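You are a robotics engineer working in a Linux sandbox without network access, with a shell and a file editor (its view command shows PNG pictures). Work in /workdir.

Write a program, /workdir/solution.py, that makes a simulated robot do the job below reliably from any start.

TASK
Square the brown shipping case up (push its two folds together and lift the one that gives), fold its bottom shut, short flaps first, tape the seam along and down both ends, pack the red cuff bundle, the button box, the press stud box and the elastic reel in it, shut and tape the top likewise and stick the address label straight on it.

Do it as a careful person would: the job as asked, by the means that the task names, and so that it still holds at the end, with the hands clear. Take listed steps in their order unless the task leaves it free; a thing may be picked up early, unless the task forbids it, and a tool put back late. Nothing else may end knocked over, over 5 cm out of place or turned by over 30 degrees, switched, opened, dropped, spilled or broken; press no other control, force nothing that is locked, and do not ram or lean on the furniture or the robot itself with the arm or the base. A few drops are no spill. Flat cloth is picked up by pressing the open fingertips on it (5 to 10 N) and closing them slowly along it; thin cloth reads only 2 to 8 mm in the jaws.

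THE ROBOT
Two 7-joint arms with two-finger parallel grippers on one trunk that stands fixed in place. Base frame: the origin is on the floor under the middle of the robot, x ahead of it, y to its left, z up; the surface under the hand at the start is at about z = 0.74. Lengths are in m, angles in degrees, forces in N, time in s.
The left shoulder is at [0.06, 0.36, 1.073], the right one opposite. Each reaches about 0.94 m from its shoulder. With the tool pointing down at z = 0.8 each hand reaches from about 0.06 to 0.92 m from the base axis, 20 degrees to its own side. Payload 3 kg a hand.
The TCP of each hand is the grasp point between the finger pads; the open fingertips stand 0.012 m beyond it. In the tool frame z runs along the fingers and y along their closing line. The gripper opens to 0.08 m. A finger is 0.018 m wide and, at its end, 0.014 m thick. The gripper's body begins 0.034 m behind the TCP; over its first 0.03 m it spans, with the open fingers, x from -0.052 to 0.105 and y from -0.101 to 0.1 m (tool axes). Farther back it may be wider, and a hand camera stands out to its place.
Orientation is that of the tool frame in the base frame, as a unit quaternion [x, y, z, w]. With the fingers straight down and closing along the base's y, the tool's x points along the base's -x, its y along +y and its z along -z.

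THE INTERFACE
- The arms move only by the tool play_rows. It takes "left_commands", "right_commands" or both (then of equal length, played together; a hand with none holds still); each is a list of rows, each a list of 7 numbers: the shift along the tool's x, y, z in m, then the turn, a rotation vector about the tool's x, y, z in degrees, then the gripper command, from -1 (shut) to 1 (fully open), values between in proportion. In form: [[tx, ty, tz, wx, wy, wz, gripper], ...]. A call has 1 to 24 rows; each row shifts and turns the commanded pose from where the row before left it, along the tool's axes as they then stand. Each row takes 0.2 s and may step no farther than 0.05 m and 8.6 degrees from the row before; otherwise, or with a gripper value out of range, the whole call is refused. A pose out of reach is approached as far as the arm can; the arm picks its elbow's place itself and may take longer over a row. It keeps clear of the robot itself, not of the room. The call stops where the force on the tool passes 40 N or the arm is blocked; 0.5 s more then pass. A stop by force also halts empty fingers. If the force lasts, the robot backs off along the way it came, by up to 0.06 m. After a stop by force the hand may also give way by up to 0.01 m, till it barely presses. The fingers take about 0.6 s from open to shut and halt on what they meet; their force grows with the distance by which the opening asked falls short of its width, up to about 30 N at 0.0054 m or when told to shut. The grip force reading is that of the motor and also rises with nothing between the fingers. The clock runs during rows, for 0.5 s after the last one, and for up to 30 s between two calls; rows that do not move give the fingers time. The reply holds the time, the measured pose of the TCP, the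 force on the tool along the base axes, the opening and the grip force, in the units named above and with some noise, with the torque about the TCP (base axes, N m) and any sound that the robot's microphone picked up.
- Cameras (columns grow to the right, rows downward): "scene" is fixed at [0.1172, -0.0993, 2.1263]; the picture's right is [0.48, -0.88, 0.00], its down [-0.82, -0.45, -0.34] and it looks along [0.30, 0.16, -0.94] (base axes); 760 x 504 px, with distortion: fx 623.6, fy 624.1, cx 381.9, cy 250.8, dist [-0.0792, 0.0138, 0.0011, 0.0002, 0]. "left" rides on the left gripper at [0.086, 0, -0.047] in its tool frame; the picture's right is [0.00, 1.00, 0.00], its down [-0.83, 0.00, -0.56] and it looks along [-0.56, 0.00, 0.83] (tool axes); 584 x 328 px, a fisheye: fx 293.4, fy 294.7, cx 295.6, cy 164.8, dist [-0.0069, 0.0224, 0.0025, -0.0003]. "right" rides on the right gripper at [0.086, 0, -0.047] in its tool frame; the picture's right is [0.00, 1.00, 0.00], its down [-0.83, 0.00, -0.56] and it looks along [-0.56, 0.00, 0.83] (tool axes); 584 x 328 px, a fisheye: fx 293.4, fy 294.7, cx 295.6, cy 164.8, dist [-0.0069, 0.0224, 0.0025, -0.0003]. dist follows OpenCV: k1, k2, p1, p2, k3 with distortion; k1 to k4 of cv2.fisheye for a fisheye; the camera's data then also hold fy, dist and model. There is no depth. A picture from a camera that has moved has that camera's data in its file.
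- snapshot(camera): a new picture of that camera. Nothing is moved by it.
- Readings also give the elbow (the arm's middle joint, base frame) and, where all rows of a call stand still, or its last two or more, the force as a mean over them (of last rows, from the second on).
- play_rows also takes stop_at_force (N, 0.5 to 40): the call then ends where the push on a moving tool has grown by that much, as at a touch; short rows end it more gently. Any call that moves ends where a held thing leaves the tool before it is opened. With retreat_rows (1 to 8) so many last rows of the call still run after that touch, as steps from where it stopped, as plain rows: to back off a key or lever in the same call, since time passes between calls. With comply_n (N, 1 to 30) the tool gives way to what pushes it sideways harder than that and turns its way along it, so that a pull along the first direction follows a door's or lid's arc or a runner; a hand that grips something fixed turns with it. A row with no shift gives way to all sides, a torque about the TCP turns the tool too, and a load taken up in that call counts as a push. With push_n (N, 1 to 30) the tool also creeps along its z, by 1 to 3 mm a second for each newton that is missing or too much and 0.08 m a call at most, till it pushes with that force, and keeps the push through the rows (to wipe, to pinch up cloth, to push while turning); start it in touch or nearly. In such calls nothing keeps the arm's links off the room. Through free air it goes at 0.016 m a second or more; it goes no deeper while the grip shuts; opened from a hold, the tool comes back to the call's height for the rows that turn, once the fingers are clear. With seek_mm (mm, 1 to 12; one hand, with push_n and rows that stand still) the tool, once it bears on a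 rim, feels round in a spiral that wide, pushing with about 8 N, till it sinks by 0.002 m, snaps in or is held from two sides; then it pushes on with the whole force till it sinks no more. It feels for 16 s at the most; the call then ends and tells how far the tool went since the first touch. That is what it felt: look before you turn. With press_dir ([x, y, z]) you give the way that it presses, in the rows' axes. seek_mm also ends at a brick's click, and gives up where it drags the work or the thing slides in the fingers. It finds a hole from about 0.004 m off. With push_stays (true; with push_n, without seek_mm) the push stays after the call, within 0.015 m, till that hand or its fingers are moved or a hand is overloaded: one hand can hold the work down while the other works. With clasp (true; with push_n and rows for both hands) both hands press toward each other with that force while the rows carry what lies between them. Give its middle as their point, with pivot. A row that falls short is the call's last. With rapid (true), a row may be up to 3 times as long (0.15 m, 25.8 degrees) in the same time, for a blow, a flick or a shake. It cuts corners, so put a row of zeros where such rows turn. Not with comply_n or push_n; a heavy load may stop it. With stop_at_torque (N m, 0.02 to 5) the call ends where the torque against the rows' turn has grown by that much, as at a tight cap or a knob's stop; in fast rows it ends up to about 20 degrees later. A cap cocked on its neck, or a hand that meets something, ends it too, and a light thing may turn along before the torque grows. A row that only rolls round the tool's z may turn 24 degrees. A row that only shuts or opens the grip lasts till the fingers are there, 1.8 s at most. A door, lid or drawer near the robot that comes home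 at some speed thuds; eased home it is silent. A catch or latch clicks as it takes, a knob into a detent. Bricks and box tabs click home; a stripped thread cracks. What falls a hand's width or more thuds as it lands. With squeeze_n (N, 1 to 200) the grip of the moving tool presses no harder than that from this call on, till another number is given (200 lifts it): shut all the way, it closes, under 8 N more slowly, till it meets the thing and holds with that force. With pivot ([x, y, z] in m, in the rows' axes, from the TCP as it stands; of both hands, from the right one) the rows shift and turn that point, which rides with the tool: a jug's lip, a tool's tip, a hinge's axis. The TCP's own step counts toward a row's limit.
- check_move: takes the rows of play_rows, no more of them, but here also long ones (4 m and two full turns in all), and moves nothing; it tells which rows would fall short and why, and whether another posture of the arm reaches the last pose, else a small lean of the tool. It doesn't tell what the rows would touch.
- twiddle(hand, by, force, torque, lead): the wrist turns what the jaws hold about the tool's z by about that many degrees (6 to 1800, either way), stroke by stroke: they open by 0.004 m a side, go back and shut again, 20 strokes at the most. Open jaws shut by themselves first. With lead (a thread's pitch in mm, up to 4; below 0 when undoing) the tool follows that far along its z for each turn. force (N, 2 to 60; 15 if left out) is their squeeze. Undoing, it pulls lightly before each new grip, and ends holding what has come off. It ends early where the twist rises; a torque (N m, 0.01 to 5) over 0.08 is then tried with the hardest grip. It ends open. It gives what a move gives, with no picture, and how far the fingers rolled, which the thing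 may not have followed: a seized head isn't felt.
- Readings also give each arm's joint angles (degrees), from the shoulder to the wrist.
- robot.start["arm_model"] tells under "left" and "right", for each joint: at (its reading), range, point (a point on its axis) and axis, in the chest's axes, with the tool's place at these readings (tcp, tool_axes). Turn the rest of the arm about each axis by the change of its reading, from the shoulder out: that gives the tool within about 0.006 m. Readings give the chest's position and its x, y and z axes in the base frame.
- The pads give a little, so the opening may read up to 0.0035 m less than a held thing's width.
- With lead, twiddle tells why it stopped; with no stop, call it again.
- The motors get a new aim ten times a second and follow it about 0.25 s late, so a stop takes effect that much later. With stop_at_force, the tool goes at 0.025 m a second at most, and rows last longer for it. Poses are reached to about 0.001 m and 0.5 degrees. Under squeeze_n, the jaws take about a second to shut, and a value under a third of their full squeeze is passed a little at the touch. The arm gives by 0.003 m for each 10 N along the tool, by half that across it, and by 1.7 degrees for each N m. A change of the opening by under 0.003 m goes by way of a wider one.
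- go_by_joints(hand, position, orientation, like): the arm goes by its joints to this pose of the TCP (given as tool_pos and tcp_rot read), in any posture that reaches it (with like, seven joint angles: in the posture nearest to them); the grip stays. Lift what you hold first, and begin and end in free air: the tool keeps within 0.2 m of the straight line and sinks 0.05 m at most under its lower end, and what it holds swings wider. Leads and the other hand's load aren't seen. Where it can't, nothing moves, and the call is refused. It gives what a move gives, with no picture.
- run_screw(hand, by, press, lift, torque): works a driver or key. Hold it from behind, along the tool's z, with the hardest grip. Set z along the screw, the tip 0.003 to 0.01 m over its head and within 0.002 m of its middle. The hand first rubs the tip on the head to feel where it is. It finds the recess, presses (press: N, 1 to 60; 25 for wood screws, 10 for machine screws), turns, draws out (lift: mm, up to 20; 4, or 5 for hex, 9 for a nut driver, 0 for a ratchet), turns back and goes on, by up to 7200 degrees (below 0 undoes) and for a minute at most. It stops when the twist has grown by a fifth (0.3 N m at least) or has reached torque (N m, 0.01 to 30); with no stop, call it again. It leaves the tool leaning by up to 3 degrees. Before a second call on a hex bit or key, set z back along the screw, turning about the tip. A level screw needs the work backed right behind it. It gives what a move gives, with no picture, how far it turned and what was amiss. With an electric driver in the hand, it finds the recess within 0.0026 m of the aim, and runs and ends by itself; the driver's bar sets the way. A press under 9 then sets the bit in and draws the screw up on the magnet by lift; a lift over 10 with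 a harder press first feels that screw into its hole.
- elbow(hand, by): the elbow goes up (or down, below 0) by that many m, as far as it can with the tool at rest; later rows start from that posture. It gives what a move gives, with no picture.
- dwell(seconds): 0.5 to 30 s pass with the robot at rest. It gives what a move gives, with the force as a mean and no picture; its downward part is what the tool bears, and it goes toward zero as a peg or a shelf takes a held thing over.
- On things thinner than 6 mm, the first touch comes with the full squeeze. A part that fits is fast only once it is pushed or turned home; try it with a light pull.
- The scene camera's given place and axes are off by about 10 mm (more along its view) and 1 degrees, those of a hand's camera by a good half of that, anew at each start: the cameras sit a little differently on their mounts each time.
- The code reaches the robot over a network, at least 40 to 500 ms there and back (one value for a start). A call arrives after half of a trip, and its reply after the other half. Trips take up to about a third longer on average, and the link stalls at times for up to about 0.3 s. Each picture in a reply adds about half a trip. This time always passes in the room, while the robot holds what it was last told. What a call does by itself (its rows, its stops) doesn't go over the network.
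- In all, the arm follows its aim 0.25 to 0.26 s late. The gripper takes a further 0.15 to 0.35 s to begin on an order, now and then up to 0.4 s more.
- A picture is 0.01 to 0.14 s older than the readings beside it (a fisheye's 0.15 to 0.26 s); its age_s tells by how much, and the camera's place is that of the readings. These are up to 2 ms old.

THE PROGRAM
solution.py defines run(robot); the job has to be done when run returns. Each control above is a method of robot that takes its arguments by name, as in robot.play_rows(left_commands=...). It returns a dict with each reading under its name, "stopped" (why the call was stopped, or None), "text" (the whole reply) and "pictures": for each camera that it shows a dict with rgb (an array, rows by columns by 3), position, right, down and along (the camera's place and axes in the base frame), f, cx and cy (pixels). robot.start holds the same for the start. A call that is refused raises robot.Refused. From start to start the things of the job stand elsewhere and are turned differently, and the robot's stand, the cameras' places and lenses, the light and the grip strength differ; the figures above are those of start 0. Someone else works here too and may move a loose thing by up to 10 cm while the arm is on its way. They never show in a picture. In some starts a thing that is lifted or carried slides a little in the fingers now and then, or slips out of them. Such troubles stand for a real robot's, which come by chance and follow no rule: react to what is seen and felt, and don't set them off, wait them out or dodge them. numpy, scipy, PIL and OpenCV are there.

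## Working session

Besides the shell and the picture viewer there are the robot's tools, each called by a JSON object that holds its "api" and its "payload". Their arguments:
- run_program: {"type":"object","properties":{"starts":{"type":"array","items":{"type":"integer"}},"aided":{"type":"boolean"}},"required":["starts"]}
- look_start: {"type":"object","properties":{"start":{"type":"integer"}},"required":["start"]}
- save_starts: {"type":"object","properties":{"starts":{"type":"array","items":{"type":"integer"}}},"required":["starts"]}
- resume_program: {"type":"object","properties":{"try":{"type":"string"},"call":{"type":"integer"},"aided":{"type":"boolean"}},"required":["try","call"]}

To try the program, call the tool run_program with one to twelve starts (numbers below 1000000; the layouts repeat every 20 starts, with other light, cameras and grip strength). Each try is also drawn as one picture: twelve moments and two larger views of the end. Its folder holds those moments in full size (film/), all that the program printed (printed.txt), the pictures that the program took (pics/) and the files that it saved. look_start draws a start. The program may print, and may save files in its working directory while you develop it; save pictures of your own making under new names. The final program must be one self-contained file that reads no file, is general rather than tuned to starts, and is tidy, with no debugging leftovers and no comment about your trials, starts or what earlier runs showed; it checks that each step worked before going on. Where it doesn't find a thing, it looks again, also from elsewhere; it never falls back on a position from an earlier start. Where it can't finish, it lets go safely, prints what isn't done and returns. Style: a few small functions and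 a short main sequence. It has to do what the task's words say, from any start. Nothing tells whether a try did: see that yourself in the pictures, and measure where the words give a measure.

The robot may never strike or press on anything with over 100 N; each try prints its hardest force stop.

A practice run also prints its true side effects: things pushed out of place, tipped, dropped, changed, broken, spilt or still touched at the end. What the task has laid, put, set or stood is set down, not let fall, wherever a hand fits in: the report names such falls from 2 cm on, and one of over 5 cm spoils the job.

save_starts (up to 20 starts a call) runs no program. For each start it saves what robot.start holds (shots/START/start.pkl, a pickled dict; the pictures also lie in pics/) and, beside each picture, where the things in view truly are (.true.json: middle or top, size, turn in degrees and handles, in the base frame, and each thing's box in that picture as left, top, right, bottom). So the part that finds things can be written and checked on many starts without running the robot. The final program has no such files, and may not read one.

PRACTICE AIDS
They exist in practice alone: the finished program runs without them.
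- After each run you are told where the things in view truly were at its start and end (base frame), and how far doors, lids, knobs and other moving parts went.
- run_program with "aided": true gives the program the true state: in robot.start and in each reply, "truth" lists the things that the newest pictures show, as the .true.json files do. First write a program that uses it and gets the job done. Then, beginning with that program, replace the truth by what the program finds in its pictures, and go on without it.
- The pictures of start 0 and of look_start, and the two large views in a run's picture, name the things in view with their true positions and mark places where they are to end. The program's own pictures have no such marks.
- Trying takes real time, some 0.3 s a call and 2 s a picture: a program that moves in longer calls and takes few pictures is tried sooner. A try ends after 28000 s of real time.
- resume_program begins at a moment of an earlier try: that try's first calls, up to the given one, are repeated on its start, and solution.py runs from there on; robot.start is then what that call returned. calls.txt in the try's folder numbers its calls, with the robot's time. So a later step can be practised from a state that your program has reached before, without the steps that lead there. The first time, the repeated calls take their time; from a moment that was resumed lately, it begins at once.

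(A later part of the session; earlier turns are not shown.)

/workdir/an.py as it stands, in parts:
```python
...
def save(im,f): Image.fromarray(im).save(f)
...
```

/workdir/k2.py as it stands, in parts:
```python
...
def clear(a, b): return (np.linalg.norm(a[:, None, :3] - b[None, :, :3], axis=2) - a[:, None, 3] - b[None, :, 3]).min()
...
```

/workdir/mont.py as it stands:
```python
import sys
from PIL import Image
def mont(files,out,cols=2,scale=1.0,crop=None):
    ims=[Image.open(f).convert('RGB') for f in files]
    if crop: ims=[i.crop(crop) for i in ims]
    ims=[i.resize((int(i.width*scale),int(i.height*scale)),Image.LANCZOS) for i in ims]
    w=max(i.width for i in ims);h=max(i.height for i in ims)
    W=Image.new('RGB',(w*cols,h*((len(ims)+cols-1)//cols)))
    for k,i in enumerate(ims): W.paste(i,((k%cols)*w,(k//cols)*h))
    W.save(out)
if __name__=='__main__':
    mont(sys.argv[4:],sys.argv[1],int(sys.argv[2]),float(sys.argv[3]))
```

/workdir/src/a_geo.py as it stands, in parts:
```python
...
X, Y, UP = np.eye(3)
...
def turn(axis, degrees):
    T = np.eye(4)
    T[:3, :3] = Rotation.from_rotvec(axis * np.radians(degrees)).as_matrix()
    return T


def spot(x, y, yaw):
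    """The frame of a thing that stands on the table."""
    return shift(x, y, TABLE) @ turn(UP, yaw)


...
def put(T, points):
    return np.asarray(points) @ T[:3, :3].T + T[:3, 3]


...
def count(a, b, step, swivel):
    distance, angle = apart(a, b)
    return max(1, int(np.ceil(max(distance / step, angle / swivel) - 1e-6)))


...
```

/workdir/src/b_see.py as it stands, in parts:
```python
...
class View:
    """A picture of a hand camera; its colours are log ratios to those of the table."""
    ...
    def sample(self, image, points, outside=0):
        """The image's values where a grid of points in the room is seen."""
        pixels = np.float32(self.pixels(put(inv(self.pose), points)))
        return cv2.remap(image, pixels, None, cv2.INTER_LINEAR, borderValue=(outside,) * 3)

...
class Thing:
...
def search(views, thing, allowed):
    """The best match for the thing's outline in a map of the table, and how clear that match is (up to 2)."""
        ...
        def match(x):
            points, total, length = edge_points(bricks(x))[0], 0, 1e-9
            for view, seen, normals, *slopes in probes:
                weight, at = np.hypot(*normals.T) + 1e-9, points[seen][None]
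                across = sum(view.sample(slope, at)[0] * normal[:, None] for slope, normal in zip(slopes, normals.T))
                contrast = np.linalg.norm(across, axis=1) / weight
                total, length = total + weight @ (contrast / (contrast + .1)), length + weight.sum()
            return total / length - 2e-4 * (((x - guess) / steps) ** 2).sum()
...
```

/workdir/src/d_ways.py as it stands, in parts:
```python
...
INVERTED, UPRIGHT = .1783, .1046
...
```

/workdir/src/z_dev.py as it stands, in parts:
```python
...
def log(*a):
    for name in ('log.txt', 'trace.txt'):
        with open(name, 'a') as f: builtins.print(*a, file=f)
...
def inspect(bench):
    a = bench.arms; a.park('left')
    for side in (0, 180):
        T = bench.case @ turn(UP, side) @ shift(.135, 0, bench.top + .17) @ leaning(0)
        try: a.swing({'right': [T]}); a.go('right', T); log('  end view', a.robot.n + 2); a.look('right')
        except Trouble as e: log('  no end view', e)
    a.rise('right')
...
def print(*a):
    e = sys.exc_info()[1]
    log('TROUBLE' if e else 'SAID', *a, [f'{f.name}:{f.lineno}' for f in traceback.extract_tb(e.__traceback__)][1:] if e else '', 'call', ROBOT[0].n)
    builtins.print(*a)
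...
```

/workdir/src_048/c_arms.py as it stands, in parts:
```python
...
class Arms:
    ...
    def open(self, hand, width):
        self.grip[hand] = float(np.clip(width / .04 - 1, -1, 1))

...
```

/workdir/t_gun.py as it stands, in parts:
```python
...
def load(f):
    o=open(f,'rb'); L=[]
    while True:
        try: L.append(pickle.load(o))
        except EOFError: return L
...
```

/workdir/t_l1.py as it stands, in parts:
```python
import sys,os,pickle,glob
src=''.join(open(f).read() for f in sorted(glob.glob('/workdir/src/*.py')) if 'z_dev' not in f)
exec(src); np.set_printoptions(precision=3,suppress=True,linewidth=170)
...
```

```bash
cd /workdir && for s in 62 72; do echo == $s; sed -n '1,/^#1/p' runs/050_start$s/log.txt | cut -c1-200; grep -n -B7 -m1 "passed its limit" runs/050_start$s/trace.txt | cut -c1-260; done
```

```text
== 62
#0 open the case and stand it up (call 0, t 0)
  best of 756: [  0.4337   0.0872 -90.    ] 7 cpu 1
  refit shipping case tint 0.99 [ 0.0051 -0.0019  0.125 ]
  refit shipping case tint 0.99 [-0.0063 -0.0146 22.    ]
  best of 630: [  0.4791   0.1135 -68.    ] 10 cpu 1
  refit shipping case tint 0.97 [-0.0035 -0.0014 -0.375 ]
TROUBLE Trying to open the case and stand it up: stopped in row 10 (left hand): the force on the tool passed its limit at 40 N (the readings are from after the stop); the commanded pose is now the mea
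  best of 756: [  0.447    0.0869 -90.    ] 9 cpu 1
  refit shipping case tint 1.00 [0.0049 0.0004 2.    ]
  refit shipping case tint 0.99 [-0.0068 -0.006   4.25  ]
  best of 735: [   0.541     0.0536 -105.    ] 10 cpu 1
  refit shipping case tint 0.98 [-0.0026 -0.0014 -0.    ]
    fit look_at_folds [   0.536    0.052 -106.25    16.25 ] 0.96
  best of 252: [   0.5364    0.0521 -106.25  ] 10 cpu 0
#1 square the case (call 102, t 227)
39-  refit shipping case tint 0.97 [-0.0035 -0.0014 -0.375 ]
40-34 74s open_case:1100<raise_case:1153 l [0.365 0.22  0.784] F[-0.2  0.  -0.8] T0.01 g0.0002 m9 r [ 0.52  -0.166  0.792] F[ 0.6 -0.4  0.4] T0.04 g0.0 m38
41-35 76s open_case:1101<raise_case:1153 l [0.364 0.221 0.753] F[ 0.3 -0.9 -0.3] T0.02 g0.0002 m10 r [ 0.522 -0.167  0.761] F[-1.5  0.7  0.2] T0.05 g0.0 m40
42-36 77s open_case:1102<raise_case:1153 l [0.371 0.208 0.754] F[-1.2 -0.3 -0.4] T0.03 g0.0002 m12
43-37 80s open_case:1103<raise_case:1153 r [ 0.515 -0.15   0.758] F[ 0.  -0.7  0.1] T0.02 g0.0 m40 stopped in row 9 (right hand): the force on the tool changed by as much as was asked; the commanded pose now lies on the row's line, as far along as t
44-38 82s work:1107<open_case:1108 l [0.37  0.208 0.753] F[-8.1 24.   6.3] T0.19 g0.0002 m13 r [ 0.515 -0.151  0.758] F[  9.4 -24.7   2. ] T0.21 g0.0 m40
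45-39 87s work:1107<open_case:1109 l [0.37  0.211 0.753] F[-2.1  4.3 -1.8] T0.12 g0.0002 m12 r [ 0.501 -0.117  0.854] F[ 2.2 -5.7  1.4] T0.05 g0.0 m37
46:40 90s work:1107<open_case:1110 l [0.416 0.224 0.753] F[-10.1  -1.2   0.2] T0.56 g0.0059 m18 r [ 0.552 -0.104  0.854] F[ 2.1 -2.3 -0.3] T0.08 g0.0 m48 stopped in row 10 (left hand): the force on the tool passed its limit at 40 N (the readings are from after
== 72
#0 open the case and stand it up (call 0, t 0)
  best of 777: [  0.52     0.0895 -75.    ] 7 cpu 1
  refit shipping case tint 0.99 [ 0.0037 -0.0025 -0.    ]
  refit shipping case tint 0.99 [ 0.0057 -0.0088 12.25  ]
  best of 588: [  0.513    0.0818 -75.    ] 14 cpu 1
  refit shipping case tint 0.95 [-0.0042  0.0008 -0.875 ]
TROUBLE Trying to open the case and stand it up: stopped in row 6 (left hand): the force on the tool passed its limit at 40 N (the readings are from after the stop); the commanded pose is now the meas
  best of 588: [  0.5295   0.0976 -67.5   ] 10 cpu 0
  refit shipping case tint 0.99 [ 0.007  -0.0048  1.    ]
  refit shipping case tint 0.99 [-0.0035  0.0008  0.    ]
  best of 672: [  0.5289   0.1011 -67.5   ] 16 cpu 0
  refit shipping case tint 0.96 [-0.0041  0.0012 -0.75  ]
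    fit look_at_folds [  0.531   0.097 -68.75   16.125] 0.95
  best of 250: [  0.526    0.1009 -90.    ] 11 cpu 0
#1 square the case (call 102, t 189)
39-  refit shipping case tint 0.95 [-0.0042  0.0008 -0.875 ]
40-34 63s open_case:1100<raise_case:1153 l [0.453 0.208 0.782] F[-0.3  0.4  1.5] T0.05 g0.0 m24 r [ 0.637 -0.167  0.788] F[-0.3 -0.3  0. ] T0.03 g0.0 m61
41-35 64s open_case:1101<raise_case:1153 l [0.454 0.207 0.752] F[0.7 0.3 0.4] T0.03 g0.0 m25 r [ 0.636 -0.168  0.758] F[-0.2  0.2 -1.2] T0.04 g0.0 m59
42-36 66s open_case:1102<raise_case:1153 l [0.458 0.196 0.753] F[ 0.1  0.  -0.7] T0.03 g0.0 m26
43-37 68s open_case:1103<raise_case:1153 r [ 0.628 -0.151  0.758] F[ 0.  -0.6  0. ] T0.03 g0.0 m60 stopped in row 9 (right hand): the force on the tool changed by as much as was asked; the commanded pose now lies on the row's line, as far along as t
44-38 70s work:1107<open_case:1108 l [0.458 0.195 0.753] F[-9.8 20.4  7.7] T0.17 g0.0 m27 r [ 0.63  -0.152  0.758] F[  8.8 -18.4   1.5] T0.17 g0.0 m59
45-39 74s work:1107<open_case:1109 l [0.455 0.204 0.752] F[-11.7  21.2   6.3] T0.07 g0.0 m26 r [ 0.621 -0.13   0.856] F[ 13.6 -27.    8. ] T0.31 g0.0 m59
46:40 76s work:1107<open_case:1110 l [0.461 0.207 0.753] F[-0.5 -0.1 -1. ] T0.08 g0.0016 m27 r [ 0.601 -0.139  0.857] F[-0.4 -0.7 -0.8] T0.04 g0.0 m54 stopped in row 6 (left hand): the force on the tool passed its limit at 40 N (the readings are from after the
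```

```bash
cd /workdir && for s in 60 62 64 65 67 69 70 71 72 73 75 78; do echo == $s; grep "work:" runs/050_start$s/trace.txt | sed 's/work:1107<open_case://' | cut -c1-170 | grep -v " 111[45] "; done; sed -n 1105,1116p solution.py
```

```text
== 60
38 69s 1108 l [0.481 0.123 0.754] F[-1.9 24.7  4.4] T0.24 g0.0 m36 r [ 0.499 -0.263  0.758] F[  0.  -23.3   5. ] T0.22 g0.0 m30
39 74s 1109 l [0.481 0.126 0.753] F[-0.9  4.9 -2. ] T0.03 g0.0 m36 r [ 0.496 -0.226  0.853] F[ 0.9 -5.4  1.9] T0.04 g0.0 m28
40 77s 1110 l [0.595 0.098 0.754] F[ 0.6  3.7 -1.2] T0.04 g0.0 m60 r [ 0.504 -0.24   0.853] F[-2.  -3.3  0.6] T0.05 g0.0 m29
41 79s 1112 l [0.598 0.1   0.755] F[-0.5  5.7  1.5] T0.25 g0.0 m60 r [ 0.509 -0.224  0.871] F[-1.7 -5.   0.5] T0.07 g0.0 m31
== 62
38 82s 1108 l [0.37  0.208 0.753] F[-8.1 24.   6.3] T0.19 g0.0002 m13 r [ 0.515 -0.151  0.758] F[  9.4 -24.7   2. ] T0.21 g0.0 m40
39 87s 1109 l [0.37  0.211 0.753] F[-2.1  4.3 -1.8] T0.12 g0.0002 m12 r [ 0.501 -0.117  0.854] F[ 2.2 -5.7  1.4] T0.05 g0.0 m37
40 90s 1110 l [0.416 0.224 0.753] F[-10.1  -1.2   0.2] T0.56 g0.0059 m18 r [ 0.552 -0.104  0.854] F[ 2.1 -2.3 -0.3] T0.08 g0.0 m48 stopped in row 10 (left hand): the forc
TROUBLE Trying to open the case and stand it up: stopped in row 10 (left hand): the force on the tool passed its limit at 40 N (the readings are from after the stop); the
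83 171s 1108 l [0.43  0.218 0.754] F[-1.  26.   3.7] T0.27 g0.0 m21 r [ 0.458 -0.168  0.755] F[  1.3 -28.1   1.7] T0.18 g0.0001 m29
84 176s 1109 l [0.429 0.22  0.754] F[ 0.1  5.3 -0.9] T0.04 g0.0 m20 r [ 0.457 -0.131  0.851] F[ 1.8 -6.3  2.7] T0.06 g0.0001 m28
85 180s 1110 l [0.572 0.173 0.753] F[0.7 2.  0.2] T0.03 g0.0 m49 r [ 0.482 -0.165  0.852] F[ 0.  -2.7  0.5] T0.03 g0.0001 m30
86 182s 1112 l [0.574 0.175 0.755] F[2.6 7.7 1.3] T0.46 g0.0 m48 r [ 0.486 -0.148  0.87 ] F[-1.8 -6.8  0. ] T0.07 g0.0001 m32
== 64
26 49s 1108 l [0.594 0.094 0.754] F[ 6.  21.   0.6] T0.22 g0.0 m60 r [ 0.483 -0.277  0.756] F[ -6.8 -22.3   1.6] T0.21 g0.0 m27
27 54s 1109 l [0.594 0.094 0.754] F[ 1.5  5.7 -1. ] T0.06 g0.0 m60 r [ 0.494 -0.242  0.853] F[-2.6 -5.4  1.3] T0.07 g0.0 m27
28 54s 1110 l [0.594 0.094 0.754] F[1.7 5.1 0.6] T0.09 g0.0 m60 r [ 0.494 -0.243  0.853] F[-1.4 -4.5  1.8] T0.07 g0.0 m27
29 56s 1112 l [0.594 0.095 0.754] F[1.7 7.8 1.4] T0.43 g0.0 m60 r [ 0.5   -0.226  0.87 ] F[-2.  -5.6 -0.1] T0.06 g0.0 m29
== 65
38 72s 1108 l [0.455 0.064 0.754] F[-0.5 25.3  5. ] T0.23 g0.0001 m38 r [ 0.42  -0.321  0.757] F[ -2.8 -25.4   1.7] T0.20 g0.0001 m15
39 77s 1109 l [0.454 0.066 0.753] F[ 0.8  5.6 -0.8] T0.06 g0.0001 m38 r [ 0.423 -0.285  0.852] F[-0.6 -4.6  2.4] T0.05 g0.0001 m12
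40 81s 1110 l [0.544 0.082 0.754] F[-0.4  2.4 -1.3] T0.06 g0.0001 m51 r [ 0.544 -0.269  0.853] F[ 0.  -2.2  0.6] T0.03 g0.0001 m35
41 82s 1112 l [0.545 0.083 0.755] F[0.3 6.1 0.9] T0.37 g0.0001 m51 r [ 0.545 -0.251  0.87 ] F[ 0.2 -7.7 -0.1] T0.08 g0.0001 m36
== 67
38 80s 1108 l [ 0.5   -0.094  0.754] F[-1.5 24.9  8.9] T0.22 g0.0 m55 r [ 0.49  -0.48   0.758] F[  0.3 -27.    0.5] T0.20 g0.0004 m29
39 85s 1109 l [ 0.498 -0.092  0.754] F[0.1 3.8 0.8] T0.07 g0.0 m56 r [ 0.49  -0.443  0.853] F[-0.2 -4.5  1.6] T0.06 g0.0004 m25
40 90s 1110 l [ 0.655 -0.058  0.753] F[-0.2  3.8 -0.8] T0.06 g0.0 m41 r [ 0.564 -0.396  0.852] F[-1.6 -3.4  1.4] T0.02 g0.0004 m38
41 92s 1112 l [ 0.658 -0.056  0.755] F[1.6 5.9 1.3] T0.40 g0.0 m41 r [ 0.569 -0.379  0.87 ] F[-1.8 -6.6  0.3] T0.07 g0.0004 m38
== 69
38 73s 1108 l [0.59  0.319 0.755] F[ 1.6 22.9  3.1] T0.21 g0.0003 m46 r [ 0.553 -0.066  0.756] F[ -4.1 -22.7   5.5] T0.19 g0.0001 m55
39 78s 1109 l [0.59  0.322 0.753] F[ 1.   5.8 -1.5] T0.06 g0.0003 m46 r [ 0.557 -0.029  0.852] F[-0.9 -5.5  2.2] T0.05 g0.0001 m59
40 79s 1110 l [0.567 0.298 0.754] F[ 0.8  6.2 -2.8] T0.05 g0.0003 m42 r [ 0.538 -0.051  0.853] F[-0.7 -5.1  2.5] T0.05 g0.0001 m52
41 81s 1112 l [0.569 0.299 0.754] F[0.  7.8 1.6] T0.46 g0.0003 m42 r [ 0.541 -0.034  0.869] F[-0.8 -6.9  0.8] T0.06 g0.0001 m55
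== 70
38 68s 1108 l [0.366 0.08  0.754] F[-7.5 25.3  8.3] T0.18 g0.0 m24 r [ 0.515 -0.277  0.758] F[ 10.2 -23.6   2.6] T0.19 g0.0002 m32
39 72s 1109 l [0.364 0.082 0.753] F[-2.9  6.9  0.2] T0.05 g0.0 m24 r [ 0.502 -0.242  0.854] F[ 2.3 -9.1  4.3] T0.07 g0.0002 m28
40 78s 1110 l [0.558 0.07  0.754] F[ 1.3  5.7 -0.8] T0.08 g0.0 m56 r [ 0.485 -0.275  0.853] F[-1.6 -5.2  4.1] T0.05 g0.0002 m24
41 79s 1110 l [0.574 0.066 0.753] F[-0.2  5.5  0.6] T0.06 g0.0 m59 r [ 0.484 -0.275  0.854] F[-2.9 -6.1  4.1] T0.02 g0.0002 m24
42 80s 1112 l [0.575 0.066 0.754] F[1.7 6.3 0.5] T0.19 g0.0 m59 r [ 0.489 -0.257  0.872] F[-0.8 -6.7  2.2] T0.05 g0.0002 m25
== 71
38 68s 1108 l [0.581 0.061 0.754] F[ 5.  19.9  2.6] T0.23 g0.0 m58 r [ 0.485 -0.314  0.757] F[ -6.  -21.3   2.1] T0.20 g0.0 m26
39 73s 1109 l [0.58  0.062 0.754] F[ 1.9  3.7 -2. ] T0.03 g0.0 m58 r [ 0.494 -0.279  0.853] F[-0.5 -3.8  1.4] T0.06 g0.0 m25
40 76s 1110 l [0.658 0.04  0.754] F[-0.6  5.9  2.8] T0.06 g0.0 m48 r [ 0.573 -0.301  0.852] F[-1.5 -4.5  1.4] T0.06 g0.0 m40
41 77s 1112 l [0.659 0.041 0.755] F[1.4 6.  1.4] T0.36 g0.0 m49 r [ 0.578 -0.285  0.871] F[-2.  -6.7  0.1] T0.08 g0.0 m41
== 72
38 70s 1108 l [0.458 0.195 0.753] F[-9.8 20.4  7.7] T0.17 g0.0 m27 r [ 0.63  -0.152  0.758] F[  8.8 -18.4   1.5] T0.17 g0.0 m59
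39 74s 1109 l [0.455 0.204 0.752] F[-11.7  21.2   6.3] T0.07 g0.0 m26 r [ 0.621 -0.13   0.856] F[ 13.6 -27.    8. ] T0.31 g0.0 m59
40 76s 1110 l [0.461 0.207 0.753] F[-0.5 -0.1 -1. ] T0.08 g0.0016 m27 r [ 0.601 -0.139  0.857] F[-0.4 -0.7 -0.8] T0.04 g0.0 m54 stopped in row 6 (left hand): the force on
TROUBLE Trying to open the case and stand it up: stopped in row 6 (left hand): the force on the tool passed its limit at 40 N (the readings are from after the stop); the 
83 142s 1108 l [0.483 0.219 0.754] F[-4.8 18.8  4.8] T0.17 g0.0001 m30 r [ 0.626 -0.141  0.757] F[  8.  -19.7   0.1] T0.19 g0.0001 m59
84 147s 1109 l [0.482 0.221 0.754] F[-2.2  5.1 -1. ] T0.03 g0.0001 m29 r [ 0.612 -0.104  0.854] F[ 1.6 -5.   2.3] T0.03 g0.0001 m59
85 148s 1110 l [0.482 0.216 0.754] F[-2.4  5.4 -1.3] T0.03 g0.0001 m30 r [ 0.615 -0.108  0.854] F[ 2.4 -4.2  1.6] T0.07 g0.0001 m60
86 149s 1112 l [0.481 0.217 0.755] F[-3.1  6.5  1.8] T0.45 g0.0001 m29 r [ 0.608 -0.092  0.87 ] F[ 2.9 -6.2  0.7] T0.07 g0.0001 m60
== 73
38 67s 1108 l [0.569 0.116 0.755] F[ 0.5 21.   0.6] T0.23 g0.0 m54 r [ 0.563 -0.271  0.757] F[  0.2 -22.5   1.8] T0.17 g0.0 m42
39 71s 1109 l [0.568 0.118 0.754] F[-1.   7.1 -0.5] T0.03 g0.0 m54 r [ 0.564 -0.234  0.853] F[ 0.3 -5.5  2.1] T0.06 g0.0 m40
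40 74s 1110 l [0.598 0.071 0.755] F[0.2 4.2 0.9] T0.04 g0.0 m55 r [ 0.508 -0.269  0.852] F[-0.7 -3.   0.3] T0.04 g0.0 m28
41 76s 1112 l [0.599 0.07  0.756] F[2.2 6.6 0.6] T0.27 g0.0 m55 r [ 0.513 -0.253  0.871] F[-1.2 -5.4  0.8] T0.09 g0.0 m30
== 75
26 46s 1108 l [0.546 0.168 0.755] F[ 5.1 24.   1.8] T0.23 g0.0002 m44 r [ 0.473 -0.212  0.757] F[ -5.1 -25.8   1.2] T0.20 g0.0 m28
27 51s 1109 l [0.546 0.169 0.754] F[ 1.4  6.6 -0.8] T0.10 g0.0002 m44 r [ 0.48  -0.177  0.852] F[-1.4 -6.   2.2] T0.07 g0.0 m28
28 52s 1110 l [0.566 0.167 0.754] F[ 0.8  3.2 -0.4] T0.02 g0.0002 m48 r [ 0.501 -0.177  0.853] F[-2.2 -3.8  2.5] T0.05 g0.0 m32
29 54s 1112 l [0.566 0.169 0.755] F[0.3 6.2 0.5] T0.38 g0.0002 m47 r [ 0.505 -0.159  0.87 ] F[-1.2 -6.9  0.7] T0.04 g0.0 m34
== 78
38 74s 1108 l [0.48  0.016 0.755] F[-7.9 23.1  8.5] T0.19 g0.0004 m49 r [ 0.557 -0.363  0.758] F[  4.4 -23.   -0.5] T0.22 g0.0001 m39
39 79s 1109 l [0.479 0.018 0.755] F[-1.6  4.6 -1. ] T0.06 g0.0004 m48 r [ 0.55  -0.326  0.853] F[ 1.3 -4.5  2.7] T0.04 g0.0001 m35
40 84s 1110 l [0.595 0.014 0.755] F[ 0.5  5.  -1.8] T0.06 g0.0004 m54 r [ 0.505 -0.325  0.852] F[-0.6 -4.5  1.5] T0.02 g0.0001 m26
41 85s 1112 l [0.596 0.014 0.756] F[1.7 7.2 1.4] T0.36 g0.0004 m54 r [ 0.509 -0.308  0.87 ] F[-1.4 -5.9  1. ] T0.04 g0.0001 m27

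    def work(frames, steps, **options):
        arms.move(joined(*[at_folds(frame, angle, squeeze, 0, slack) for frame in frames for angle, squeeze in steps]), **options)
    work([flat], [(2, .01)], step=.003)
    work([flat], [(7, .01), (12, .008), (22, .004), (32, .002), (42, .001)], step=.006)
    work(blend(flat, goal, count(flat, goal, .007, 1.5)), [(42, .001)], step=.015)
    bench.place[FLAT] = goal
    work([goal], [(52, .0005)], step=.006)
    arms.wait(6)
    work([goal], [(42, 0), (32, 0), (22, -.001), (17, -.012)], step=.006)
    arms.move(at_folds(goal, 17, -.02, .17))
    look_at_folds(bench, 20)
```

```bash
cd /workdir && python -c "
import pickle
L=pickle.load(open('layouts.pkl','rb'))
print([round(L[k][1],3) for k in range(20)])"; ls runs/050_start72/pics | head -20; python mont.py /tmp/m.png 2 1 $(ls runs/050_start72/pics/* | grep png | sed -n '12,15p')
```

```text
[0.326, 0.378, 0.326, 0.378, 0.326, 0.326, 0.33, 0.378, 0.426, 0.326, 0.278, 0.374, 0.422, 0.474, 0.326, 0.378, 0.378, 0.278, 0.378, 0.478]
000_left.json
000_left.png
000_right.json
000_right.png
000_scene.json
000_scene.png
007_left.json
007_left.png
008_right.json
008_right.png
012_left.json
012_left.png
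013_right.json
013_right.png
017_left.json
017_left.png
018_right.json
018_right.png
025_right.json
025_right.png
```

View /tmp/m.png

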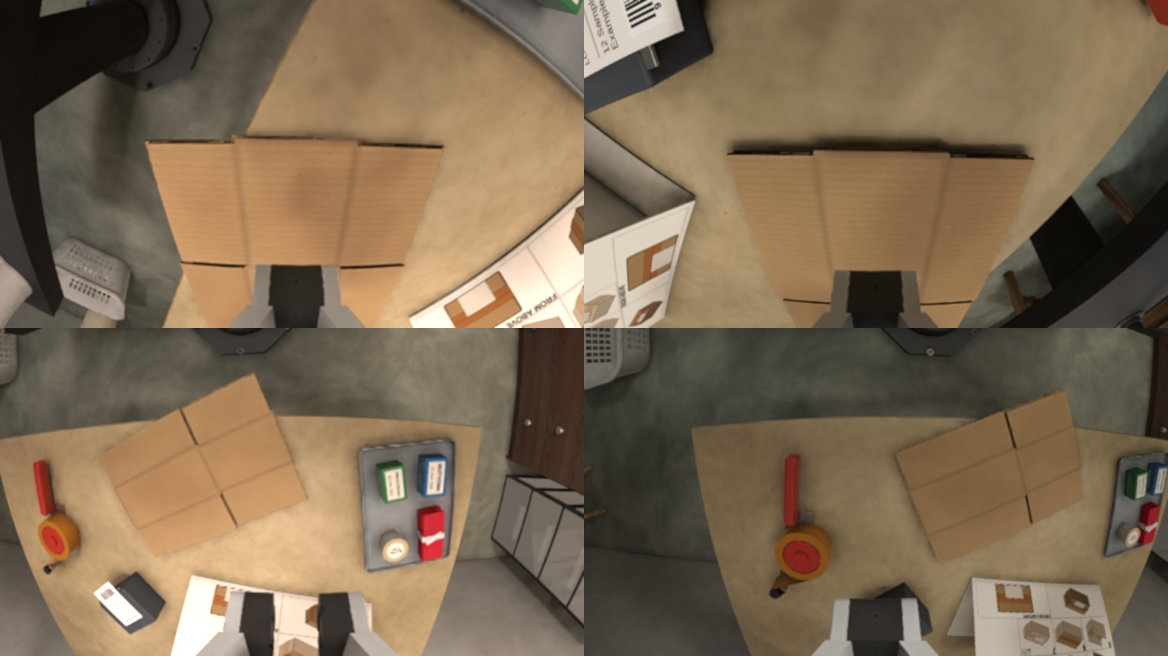

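```bash
cd /workdir && for s in 62 69 70 71; do echo == $s; awk '/^#12/{p=1} p' runs/050_start$s/trace.txt | awk '/TROUBLE/{print; exit} {print}' | grep -E "label:|label>|<label|refit|TROUBLE|label " | grep -v "^#" | cut -c1-230 | tail -n 13; done; sed -n 1450,1462p solution.py
```

```text
== 62
525 1339s find_case:934<label:1447 l [0.546 0.139 1.11 ] F[ 0.1 -0.1  0. ] T0.02 g0.0799 m53 r [ 0.546 -0.13   1.11 ] F[-0.6  0.4 -0.6] T0.04 g0.0798 m54
530 1351s label:1452<<lambda>:1520 r [ 0.626 -0.223  0.917] F[0.2 0.6 0.5] T0.03 g0.0301 m8
531 1352s confirm:918<label:1453 r [ 0.626 -0.223  0.916] F[ 0.2  0.1 -1. ] T0.05 g0.0301 m9
  refit address label tint 0.96 [-0.0008  0.0001  0.125 ]
533 1355s label:1452<<lambda>:1520 r [ 0.64  -0.214  0.847] F[ 0.  -0.1 -0.6] T0.04 g0.0301 m3
534 1356s confirm:918<label:1453 r [ 0.64  -0.214  0.847] F[0.4 0.4 0.8] T0.03 g0.0301 m3
  refit address label tint 0.93 [0.0001 0.0002 0.    ]
536 1360s label:1455<<lambda>:1520 r [ 0.666 -0.198  0.815] F[-0.4  0.7 -0.3] T0.02 g0.0301 m3
537 1362s jaws:485<label:1456 r [ 0.667 -0.197  0.824] F[-1.   1.6 16.3] T0.65 g0.007 m2
538 1365s label:1457<<lambda>:1520 r [ 0.652 -0.206  0.833] F[0.5 0.5 0.4] T0.02 g0.0002 m3 stopped in row 7 (right hand): the held thing left the tool; the commanded pose is now the measured one
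TROUBLE Trying to stick the address label on: stopped in row 7 (right hand): the held thing left the tool; the commanded pose is now the measured one ['label:1457', 'go:478', 'move:474'] call 538
== 69
516 1161s find_case:934<label:1447 l [0.586 0.234 1.11 ] F[-0.1 -0.3  0. ] T0.02 g0.0798 m56 r [ 0.586 -0.036  1.11 ] F[0.8 0.1 0.1] T0.03 g0.0801 m70
521 1170s label:1452<<lambda>:1520 r [ 0.654 -0.126  0.915] F[-0.7 -0.1  0.2] T0.08 g0.03 m50
522 1170s confirm:918<label:1453 r [ 0.654 -0.127  0.914] F[-1.1 -0.2 -0.6] T0.02 g0.03 m50
  refit address label tint 1.00 [-0.0009  0.0001  0.375 ]
524 1172s label:1452<<lambda>:1520 r [ 0.675 -0.127  0.847] F[ 0.3 -0.2 -0.2] T0.04 g0.03 m40
525 1173s confirm:918<label:1453 r [ 0.675 -0.127  0.848] F[-0.4 -0.9 -0.1] T0.03 g0.03 m40
  refit address label tint 0.98 [0.0004 0.0006 0.25  ]
527 1175s label:1455<<lambda>:1520 r [ 0.707 -0.124  0.816] F[-0.1 -0.6 -0.1] T0.03 g0.03 m39
528 1178s jaws:485<label:1456 r [ 0.709 -0.123  0.824] F[ 2.1 -1.4 17.2] T0.66 g0.0073 m37
529 1180s label:1457<<lambda>:1520 r [ 0.691 -0.127  0.833] F[0.3 0.5 0.6] T0.06 g0.0 m39
TROUBLE Trying to stick the address label on: the fingers missed the address label ['label:1458', 'check:22'] call 529
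== 70
486 1084s find_case:934<label:1447 l [0.538 0.119 1.11 ] F[ 0.1 -0.4 -0.5] T0.02 g0.0799 m53 r [ 0.539 -0.151  1.11 ] F[ 0.1 -0.2  1.2] T0.04 g0.0798 m51
491 1092s label:1452<<lambda>:1520 r [ 0.594 -0.311  0.916] F[ 0.6 -0.5 -0.6] T0.02 g0.0295 m14
492 1093s confirm:918<label:1453 r [ 0.594 -0.311  0.916] F[-0.1  0.1  0.6] T0.03 g0.0295 m14
  refit address label tint 0.94 [-0.0007  0.0004  0.25  ]
494 1095s label:1452<<lambda>:1520 r [ 0.612 -0.312  0.849] F[0.9 0.1 0.6] T0.03 g0.0295 m4
495 1096s confirm:918<label:1453 r [ 0.612 -0.312  0.849] F[ 0.7 -0.5  0.7] T0.03 g0.0295 m4
  refit address label tint 0.89 [0.0003 0.0009 0.25  ]
497 1098s label:1455<<lambda>:1520 r [ 0.644 -0.315  0.815] F[-0.6  0.4  0. ] T0.02 g0.0295 m6
498 1100s jaws:485<label:1456 r [ 0.646 -0.315  0.824] F[-1.  -0.3 17.9] T0.64 g0.0072 m5
499 1103s label:1457<<lambda>:1520 r [ 0.631 -0.314  0.836] F[ 4.1 -0.3  8.2] T0.40 g0.0016 m6
500 1104s label:1459<<lambda>:1520 r [ 0.628 -0.314  0.853] F[ 0.2 -0.5  0.8] T0.01 g0.0 m8 stopped in row 3 (right hand): the held thing left the tool; the commanded pose is now the measured one
TROUBLE Trying to stick the address label on: stopped in row 3 (right hand): the held thing left the tool; the commanded pose is now the measured one ['label:1459', 'go:478', 'move:474'] call 500
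== 71
495 1094s find_case:934<label:1447 l [0.558 0.093 1.11 ] F[ 0.2 -0.1 -0.6] T0.01 g0.0791 m59 r [ 0.558 -0.177  1.11 ] F[ 0.2 -0.4 -0.5] T0.04 g0.0799 m53
500 1104s label:1452<<lambda>:1520 r [ 0.7   -0.312  0.915] F[0.4 0.2 0. ] T0.01 g0.03 m41
501 1105s confirm:918<label:1453 r [ 0.7   -0.312  0.914] F[-0.5  0.6  0. ] T0.02 g0.03 m42
  refit address label tint 0.93 [ 0.0009  0.0006 -0.    ]
503 1107s label:1452<<lambda>:1520 r [ 0.718 -0.31   0.849] F[0.  0.1 0.1] T0.01 g0.03 m32
504 1108s confirm:918<label:1453 r [ 0.718 -0.309  0.848] F[ 0.6 -0.2  0.4] T0.04 g0.03 m32
  refit address label tint 0.93 [-0.0008 -0.0002 -0.    ]
506 1110s label:1455<<lambda>:1520 r [ 0.75  -0.306  0.816] F[-0.7  1.5  1. ] T0.05 g0.03 m32
507 1113s jaws:485<label:1456 r [ 0.751 -0.306  0.821] F[-1.5 -1.7  8.8] T0.30 g0.0082 m32
508 1115s label:1457<<lambda>:1520 r [ 0.736 -0.308  0.834] F[ 0.1 -1.1  0.8] T0.03 g0.0 m33
TROUBLE Trying to stick the address label on: the fingers missed the address label ['label:1458', 'check:22'] call 508
    arms.swing({'right': fetch(bench.case)})
    for k in (0, 1):
        arms.go('right', fetch(bench.case)[k], step=.03)
        bench.confirm(LABEL, 'right')
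    _, before, nip, out, high, over, *lay = fetch(bench.case)
    arms.go('right', before, nip, step=.008)
    arms.jaws('right', 0)
    arms.go('right', out, step=.004)
    check(arms.gap('right') > .0002, 'the fingers missed the address label')
    arms.go('right', high, step=.015)
    arms.go('right', over, step=.025, swivel=5)
    arms.go('right', *lay, step=.006, swivel=3)
    press_label(arms, target(bench.case))
```

```bash
cd /workdir && cat shots/0/pics/*scene*.true.json 2>/dev/null | python -c "
import json,sys
for t in json.load(sys.stdin):
    if 'label' in t['name']: print(t)" ; cat > t_rolls.py <<'E'
import sys,re,glob
for d in sorted(glob.glob(f'runs/{sys.argv[1]}_start*')):
    cur=[];step=''
    def flush():
        if cur: print(d[-3:],step,' '.join(cur)); cur.clear()
    for l in open(d+'/log.txt'):
        if l.startswith('#'): flush(); step=l.split()[0]
        m=re.match(r"\s+roll \[(.*?)\] (\S*) \[(.*)\] call (\d+)",l)
        if m:
            p=list(map(float,m[1].split())); h=m[3]; s=('r%d'%h.count('rip') if 'rip' in h else '')+('S' if 'snap' in h else '')+''.join('!'+w for w in re.findall(r"'(\w+)'",h) if w not in('rip','snap'))
            if p[0]==0: cur.append((f't{m[2]}' if p[2]<-.02 else 'up')+(':'+s if s else '') if s or p[2]>-.02 else '.')
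            elif p[0]==90: cur.append(f'top{p[3]*1000:.0f}:{s}' if s else '.')
            else: cur.append(f'L{p[1]:.0f}/{p[3]*1000:.0f}:{s}' if s or p[1]>70 and p[2]>.04 else '.')
        if l.startswith('TROUBLE') and 'to tape' in l: cur.append('TROUBLE '+l.split(': ',1)[1][:45]+' '+l.split()[-1]); flush()
    flush()
E
python t_rolls.py 050
```

```text
t62 #3 t0:r1 . up:r1 up . top-6:r2 top-6:r5 . . L78/-10:r1 . . L42/-13:S .
t62 #11 . t1.5:r1 . up:r1 up . top-8:r2 top-8:r5 . . L78/-8:r2S . . L42/-11:S .
t64 #3 . . . . . t12:r1 . up:r1 up . top-2:r2 top-2:r5 . . L78/-18: . . . . . . . . TROUBLE the tape did not go down the end ['tape:1312' 209
t64 #3 TROUBLE the tape gun slipped from the fingers ['tape: 236
t64 #3 . . . . t8:r1 . up:r1 up . top-3:r2 top-3:r5 . . L78/-10: . . . L41/-16:S .
t64 #11 . . . . t8:r1 . up:r1 up . top-5:r2 top-5:r5 . . L78/-18:r1 L50/-17:r1S . . . . . . .
t65 #3 t0:r1 . up:r1 up . top-10:r2 top-10:r5 . . L78/-14:r1 . . L42/-17:S .
t65 #11 . t1.5:r1 . up:r1 up . top-8:r2 TROUBLE a pose was out of reach ['tape:1314', 'put_gu 456
t65 #11 TROUBLE stopped in row 2 (right hand): the held thing 459
t65 #11 TROUBLE a pose was out of reach ['recover:1496', 'let 460
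t69 #3 . t1.5:r1 . up:r1 up . top-9:r2 top-9:r5 . . L78/-11:r1 . . L42/-14:S .
t69 #11 . t1.5:r1 . up:r1 up . top-8:r2 top-8:r5 . . L78/-11:r2S . . L42/-14:S .
t70 #3 t0:r1 . up:r1 up . top-7:r2 top-7:r4 . . L78/-15:r1 . . L42/-18:S .
t70 #11 . t1.5:r1 . up:r1 up . top-9:r2 top-9:r5 . . L78/-10:r2S . . L42/-13:S .
t71 #3 . . t3:r1 . up up . top-6:r2 top-6:r5 . . L78/-15:r1 . . L42/-18:S .
t71 #11 . . . . t8:r1 . up:r1 up . top-2:r2 top-2:r5 . . L78/-7:r2S L50/-6:r1 . . L41/-13:S .
t72 #3 . t1.5:r1 . up:r1 up . top-5:r2 top-5:r4 . . L78/-8:r1 . . L42/-11:S . TROUBLE stopped in row 6 (right hand): the held thing 244
t72 #3 TROUBLE the tape gun is not where I saw it ['tape:129 263
t72 #3 . t1.5:r1 . up:r1 up . top-6:r2 top-6:r5 . . L78/-6:r2 . . L42/-9:S .
t72 #11 . t1.5:r1 . up:r1 up . top-6:r2 top-6:r5 . . L78/-5:r2S . . L42/-8:S .
t73 #3 . t1.5:r1 . up:r1 up . top-5:r2 top-5:r5 . . L78/-8:r1 . . L42/-11:S .
t75 #3 . t1.5:r1 . up:r1 up . top-7:r2 top-7:r5 . . L78/-5:r1 . . L42/-8:S .
t75 #11 TROUBLE stopped in row 1 (right hand): the force on t 385
t75 #11 . t1.5:r1 . up:r1 up . top-6:r2 top-6:r5 . . L78/-6:r2S . . L42/-9:S .
t78 #3 . . . . t8:r1 . up:r1 up . top-1:r2 top-1:r5 . . L78/-8: . . . . . . . . TROUBLE the tape did not go down the end ['tape:1312' 213
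t78 #3 . . . . . . up:r1 up . . top-3:S . . L78/-5:r2 . . . L41/-11:S .Traceback (most recent call last):
  File "<string>", line 4, in <module>
    if 'label' in t['name']: print(t)
                  ~^^^^^^^^
TypeError: string indices must be integers, not 'str'
```

```bash
cd /workdir && python - <<'E'
import json,glob
for f in glob.glob('shots/4/pics/*.true.json')+glob.glob('shots/5/pics/*.true.json'):
    d=json.load(open(f))
    for k,v in d.items():
        if isinstance(v,list):
            for t in v:
                if isinstance(t,dict) and ('label' in t['name']): print(f[-22:],t)
E
show(){ awk -v a=$2 -v b=$3 '($1+0>=a && $1+0<=b) || ($1=="roll" && $NF>=a && $NF<=b)' runs/050_start$1/trace.txt | sed 's/<<lambda>:[0-9]*//' | cut -c1-${4:-175}; }; echo; show 64 150 209 | grep -v "^ *roll"
```

```text
cs/000_scene.true.json {'name': 'address label', 'centre': [0.716, -0.269, 0.815], 'size': [0.076, 0.114, 0.0], 'yaw': -69.0, 'tilt': 0, 'foot_top_z': [0.814, 0.816], 'box': [330, 203, 389, 215]}
cs/000_scene.true.json {'name': 'label feeder', 'centre': [0.74, -0.26, 0.777], 'size': [0.12, 0.118, 0.075], 'yaw': -69.0, 'tilt': 0, 'foot_top_z': [0.74, 0.815], 'box': [315, 200, 379, 253]}
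cs/000_right.true.json {'name': 'address label', 'centre': [0.716, -0.269, 0.815], 'size': [0.076, 0.114, 0.0], 'yaw': -69.0, 'tilt': 0, 'foot_top_z': [0.814, 0.816], 'box': [183, 122, 277, 214]}
cs/000_right.true.json {'name': 'label feeder', 'centre': [0.74, -0.26, 0.777], 'size': [0.12, 0.118, 0.075], 'yaw': -69.0, 'tilt': 0, 'foot_top_z': [0.74, 0.815], 'box': [184, 114, 301, 230]}
ics/000_left.true.json {'name': 'address label', 'centre': [0.716, -0.269, 0.815], 'size': [0.076, 0.114, 0.0], 'yaw': -69.0, 'tilt': 0, 'foot_top_z': [0.814, 0.816], 'box': [-19, 192, 33, 246]}
ics/000_left.true.json {'name': 'label feeder', 'centre': [0.74, -0.26, 0.777], 'size': [0.12, 0.118, 0.075], 'yaw': -69.0, 'tilt': 0, 'foot_top_z': [0.74, 0.815], 'box': [-14, 178, 68, 262]}
cs/000_scene.true.json {'name': 'address label', 'centre': [0.744, -0.197, 0.815], 'size': [0.076, 0.114, 0.0], 'yaw': -90.0, 'tilt': 0, 'foot_top_z': [0.814, 0.816]}
cs/000_scene.true.json {'name': 'label feeder', 'centre': [0.77, -0.197, 0.777], 'size': [0.12, 0.118, 0.075], 'yaw': -90.0, 'tilt': 0, 'foot_top_z': [0.74, 0.815]}
cs/000_right.true.json {'name': 'address label', 'centre': [0.744, -0.197, 0.815], 'size': [0.076, 0.114, 0.0], 'yaw': -90.0, 'tilt': 0, 'foot_top_z': [0.814, 0.816], 'box': [203, 93, 287, 194]}
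cs/000_right.true.json {'name': 'label feeder', 'centre': [0.77, -0.197, 0.777], 'size': [0.12, 0.118, 0.075], 'yaw': -90.0, 'tilt': 0, 'foot_top_z': [0.74, 0.815], 'box': [190, 99, 309, 210]}
ics/000_left.true.json {'name': 'address label', 'centre': [0.744, -0.197, 0.815], 'size': [0.076, 0.114, 0.0], 'yaw': -90.0, 'tilt': 0, 'foot_top_z': [0.814, 0.816], 'box': [-31, 178, 26, 235]}
ics/000_left.true.json {'name': 'label feeder', 'centre': [0.77, -0.197, 0.777], 'size': [0.12, 0.118, 0.075], 'yaw': -90.0, 'tilt': 0, 'foot_top_z': [0.74, 0.815], 'box': [-27, 168, 59, 250]}

150 361s roll:1346<<genexpr>:1365 r [ 0.771 -0.086  1.065] F[ 3.7 -0.4 -3.9] T0.55 g0.0228 m66
151 362s roll:1346<<genexpr>:1365 r [ 0.771 -0.086  1.065] F[ 3.6 -0.4 -3.4] T0.58 g0.0233 m66
152 363s roll:1346<<genexpr>:1365 r [ 0.771 -0.086  1.064] F[ 2.6 -0.1 -3.7] T0.59 g0.0244 m65
153 364s roll:1346<<genexpr>:1365 r [ 0.772 -0.087  1.064] F[ 3.3 -0.9 -3.9] T0.72 g0.026 m60 heard: rip
154 365s roll:1346<first_end:1367 r [ 0.771 -0.087  1.064] F[ 3.1 -1.1 -3.5] T0.69 g0.026 m60
155 367s roll:1346<first_end:1368 r [ 0.771 -0.087  1.104] F[ 5.  -0.6 -4.7] T0.74 g0.0273 m52 heard: rip
156 369s roll:1346<first_end:1369 r [ 0.776 -0.086  1.104] F[-0.5  1.  -4.4] T0.11 g0.0218 m67
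157 372s roll:1346<seam:1372 r [ 0.744 -0.078  1.132] F[-0.4  0.4 -3.4] T0.13 g0.0218 m68
158 373s wait:489<press:496 l [ 0.57  -0.045  0.933] F[-2.4 -0.3 16.7] T0.19 g0.0787 m49 r [ 0.744 -0.078  1.131] F[-0.6 -0.3 -4. ] T0.14 g0.0219 m69
159 374s press:498<land:1351 r [ 0.744 -0.078  1.128] F[ 0.1  0.4 -3.5] T0.10 g0.0219 m69
160 376s press:504<land:1351 r [ 0.744 -0.078  1.128] F[1.2 0.  3.5] T0.13 g0.0219 m69 heard: rip
161 379s roll:1346<seam:1374 r [ 0.686 -0.063  1.128] F[0.3 0.3 4.4] T0.09 g0.0219 m63 heard: rip, rip
162 380s seam:1375<tape:1310 l [ 0.569 -0.044  0.952] F[ 0.3  0.4 -0.2] T0.04 g0.0798 m52
163 384s seam:1376<tape:1310 l [0.655 0.003 0.994] F[-0.1  0.2  0.2] T0.04 g0.0798 m69
164 385s hold:1356<seam:1377 l [0.655 0.002 0.949] F[-0.8  0.3 -0.8] T0.07 g0.0798 m66
165 386s wait:489<press:496 l [0.655 0.003 0.948] F[-0.4 -0.4  0. ] T0.05 g0.0798 m66 r [ 0.686 -0.062  1.127] F[0.7 0.5 4.2] T0.16 g0.0219 m63
166 388s press:498<hold:1357 l [0.655 0.003 0.934] F[ 0.7 -0.2  2.6] T0.07 g0.0797 m64
167 389s press:504<hold:1357 l [0.655 0.003 0.934] F[-0.7 -0.4  7.1] T0.10 g0.0797 m64
168 391s press:504<hold:1357 l [0.655 0.003 0.934] F[-1.5  1.4 12.8] T0.17 g0.0797 m64
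169 392s press:504<hold:1357 l [0.655 0.003 0.934] F[-3.2  0.6 18.5] T0.23 g0.0797 m64
170 398s roll:1346<seam:1378 r [ 0.571 -0.032  1.127] F[ 0.5 -0.4  6.2] T0.17 g0.0219 m43 heard: rip, rip, rip, rip
171 400s roll:1346<seam:1378 r [ 0.548 -0.026  1.127] F[2.  0.6 5.5] T0.13 g0.0219 m40 heard: rip
172 401s roll:1346<seam:1379 r [ 0.545 -0.026  1.132] F[ 0.1 -0.1 -3.9] T0.16 g0.0219 m39
173 406s roll:1346<last_end:1384 r [0.371 0.021 1.056] F[-0.4 -0.1 -4.2] T0.29 g0.0219 m14
174 409s roll:1346<last_end:1384 r [0.333 0.031 0.976] F[ 0.   0.  -3.8] T0.34 g0.0221 m4
175 410s wait:489<press:496 l [0.655 0.003 0.934] F[-3.7  0.2 17.6] T0.16 g0.0797 m64 r [0.333 0.032 0.976] F[ 0.   0.5 -4.3] T0.31 g0.0221 m4
176 412s press:498<land:1351 r [0.339 0.03  0.976] F[-0.2  1.3 -3.4] T0.35 g0.0221 m5
177 413s press:504<land:1351 r [0.341 0.029 0.975] F[ 0.5 -0.1 -3.1] T0.35 g0.0221 m6
178 414s press:504<land:1351 r [0.342 0.029 0.975] F[-3.2  1.5 -3.6] T0.46 g0.0221 m6
179 416s press:504<land:1351 r [0.344 0.029 0.975] F[-3.4  1.  -3.4] T0.57 g0.0221 m6 heard: rip
180 417s press:504<land:1351 r [0.344 0.029 0.975] F[-3.9  0.6 -4.3] T0.57 g0.0222 m6
181 419s press:504<land:1351 r [0.345 0.028 0.976] F[-3.8  0.6 -3.5] T0.59 g0.0223 m6
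182 420s press:504<land:1351 r [0.346 0.028 0.975] F[-4.2  2.  -4.5] T0.59 g0.0226 m7
183 422s press:504<land:1351 r [0.348 0.028 0.975] F[-4.3  1.7 -4.4] T0.62 g0.0229 m7
184 423s press:504<land:1351 r [0.348 0.028 0.975] F[-4.4  0.  -3.2] T0.62 g0.0229 m7
185 425s press:504<land:1351 r [0.35  0.028 0.975] F[-3.7  1.3 -3.3] T0.59 g0.0232 m7
186 426s press:504<land:1351 r [0.35  0.027 0.975] F[-3.   0.3 -3.9] T0.52 g0.0233 m8
187 428s press:504<land:1351 r [0.351 0.027 0.975] F[-4.   0.9 -3.7] T0.64 g0.0233 m8
188 429s press:504<land:1351 r [0.352 0.026 0.975] F[-4.1  1.  -3.3] T0.65 g0.0238 m8
189 431s press:504<land:1351 r [0.354 0.026 0.975] F[-3.4  1.  -3.7] T0.63 g0.0242 m8
190 432s press:504<land:1351 r [0.355 0.025 0.975] F[-4.   2.8 -3.9] T0.68 g0.0241 m8
191 434s press:504<land:1351 r [0.355 0.025 0.976] F[-4.1  1.1 -2.9] T0.63 g0.0245 m8
192 435s press:504<land:1351 r [0.356 0.025 0.975] F[-3.5  1.2 -3.2] T0.68 g0.0244 m8 heard: rip
193 437s roll:1346<last_end:1387 r [0.357 0.024 0.934] F[-3.5  1.4 -4.4] T0.60 g0.0245 m12
194 440s roll:1346<last_end:1388 r [0.409 0.01  1.012] F[-0.1  0.  -4. ] T0.28 g0.0245 m18
195 442s roll:1346<last_end:1390 r [0.429 0.004 1.026] F[ 0.   0.  -2.8] T0.25 g0.0246 m21
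196 443s roll:1346<last_end:1390 r [0.432 0.004 1.028] F[-4.7  2.1 -2. ] T0.54 g0.0246 m21
197 444s roll:1346<last_end:1390 r [0.436 0.004 1.03 ] F[-7.3  2.6  1.3] T0.62 g0.0247 m22
198 445s roll:1346<last_end:1390 r [0.442 0.003 1.033] F[-8.7  2.4  2. ] T0.63 g0.0255 m23
199 445s roll:1346<last_end:1390 r [0.446 0.002 1.035] F[-9.   2.7  4.9] T0.67 g0.0264 m23
200 446s roll:1346<last_end:1390 r [0.451 0.001 1.036] F[-10.9   3.    5.7] T0.63 g0.0273 m24
201 449s roll:1346<last_end:1392 r [0.39  0.016 1.033] F[ 0.6  0.  -4.1] T0.26 g0.0238 m17
202 451s last_end:1393<tape:1312 r [0.446 0.001 1.207] F[-0.2 -0.6 -3.3] T0.21 g0.0225 m29 heard: snap
203 452s rise:510<put_gun_back:1320 l [0.654 0.002 1.112] F[-0.5 -0.8  0.7] T0.04 g0.0798 m76
204 453s put_gun_back:1324<tape:1314 r [0.446 0.001 1.206] F[-0.1 -0.3 -4.6] T0.24 g0.0225 m29
205 459s put_gun_back:1325<tape:1314 r [ 0.465 -0.473  1.033] F[-1.   0.3 -3.6] T0.33 g0.0219 m24
206 461s put_gun_back:1325<tape:1314 r [ 0.464 -0.473  0.794] F[ 0.5  0.1 -3.2] T0.32 g0.0219 m19
207 464s put_gun_back:1326<tape:1314 r [ 0.465 -0.474  0.756] F[-0.3 -1.  -1.8] T0.16 g0.0219 m21 stopped in row 12 (right hand): the force on the tool changed by as much as w
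208 466s jaws:485<put_gun_back:1327 r [ 0.464 -0.473  0.755] F[0.1 0.2 0.1] T0.05 g0.052 m21
209 468s put_gun_back:1328<tape:1314 r [ 0.464 -0.473  0.855] F[-0.4  0.4 -0.4] T0.01 g0.052 m17
```

```bash
cd /workdir && cat > t_ends.py <<'E'
import sys,re,glob,json,pickle
src=''.join(open(f).read() for f in sorted(glob.glob('/workdir/src/*.py')) if 'z_dev' not in f); exec(src)
from PIL import Image,ImageDraw
rows=[]
for d in sorted(glob.glob(f'runs/{sys.argv[1]}_start*')):
    if len(sys.argv)>2 and d[-2:] not in sys.argv[2:]: continue
    tiles=[];case=None
    for l in open(d+'/log.txt'):
        if l.startswith('#'): step=int(l.split()[0][1:]); side=0
        if l.startswith('  case ['): case=spot(*map(float,re.search(r'\[(.*?)\]',l)[1].split()))
        if 'end view' in l:
            tile=np.zeros((110,100,3),np.uint8)
            if l.startswith('  end view'):
                n=int(l.split()[-1]); f=glob.glob(f'{d}/pics/{n:03d}_right.png')[0]; J=json.load(open(f[:-3]+'json')); J['rgb']=np.array(Image.open(f).convert('RGB'))
                v=View(J,'right',.05); top=INVERTED if step==3 else UPRIGHT
                z,y=np.mgrid[-.03:.08:.001,-.05:.05:.001]; P=np.dstack([.1135+np.minimum(z,0),y,top-np.maximum(z,0)])
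                tile=v.sample(v.rgb,put(case@turn(UP,side),P)); tile=np.uint8(np.clip(tile*(150/np.median(tile[...,0])),0,255))
            im=Image.fromarray(tile).resize((100,110)); ImageDraw.Draw(im).text((0,0),f"{d[-2:]}#{step}{'L' if side==0 else 'F'}"); tiles.append(np.array(im)); side+=180
    if tiles: rows.append(np.hstack(tiles+[np.zeros((110,100,3),np.uint8)]*(4-len(tiles))))
while len(rows)%3: rows.append(rows[0]*0)
Image.fromarray(np.vstack([np.hstack(rows[i:i+3]) for i in range(0,len(rows),3)])).save('/tmp/m.png')
E
python t_ends.py 050
```

```text
Traceback (most recent call last):
  File "/workdir/t_ends.py", line 14, in <module>
    n=int(l.split()[-1]); f=glob.glob(f'{d}/pics/{n:03d}_right.png')[0]; J=json.load(open(f[:-3]+'json')); J['rgb']=np.array(Image.open(f).convert('RGB'))
                            ~~~~~~~~~~~~~~~~~~~~~~~~~~~~~~~~~~~~~~~~^^^
IndexError: list index out of range
```

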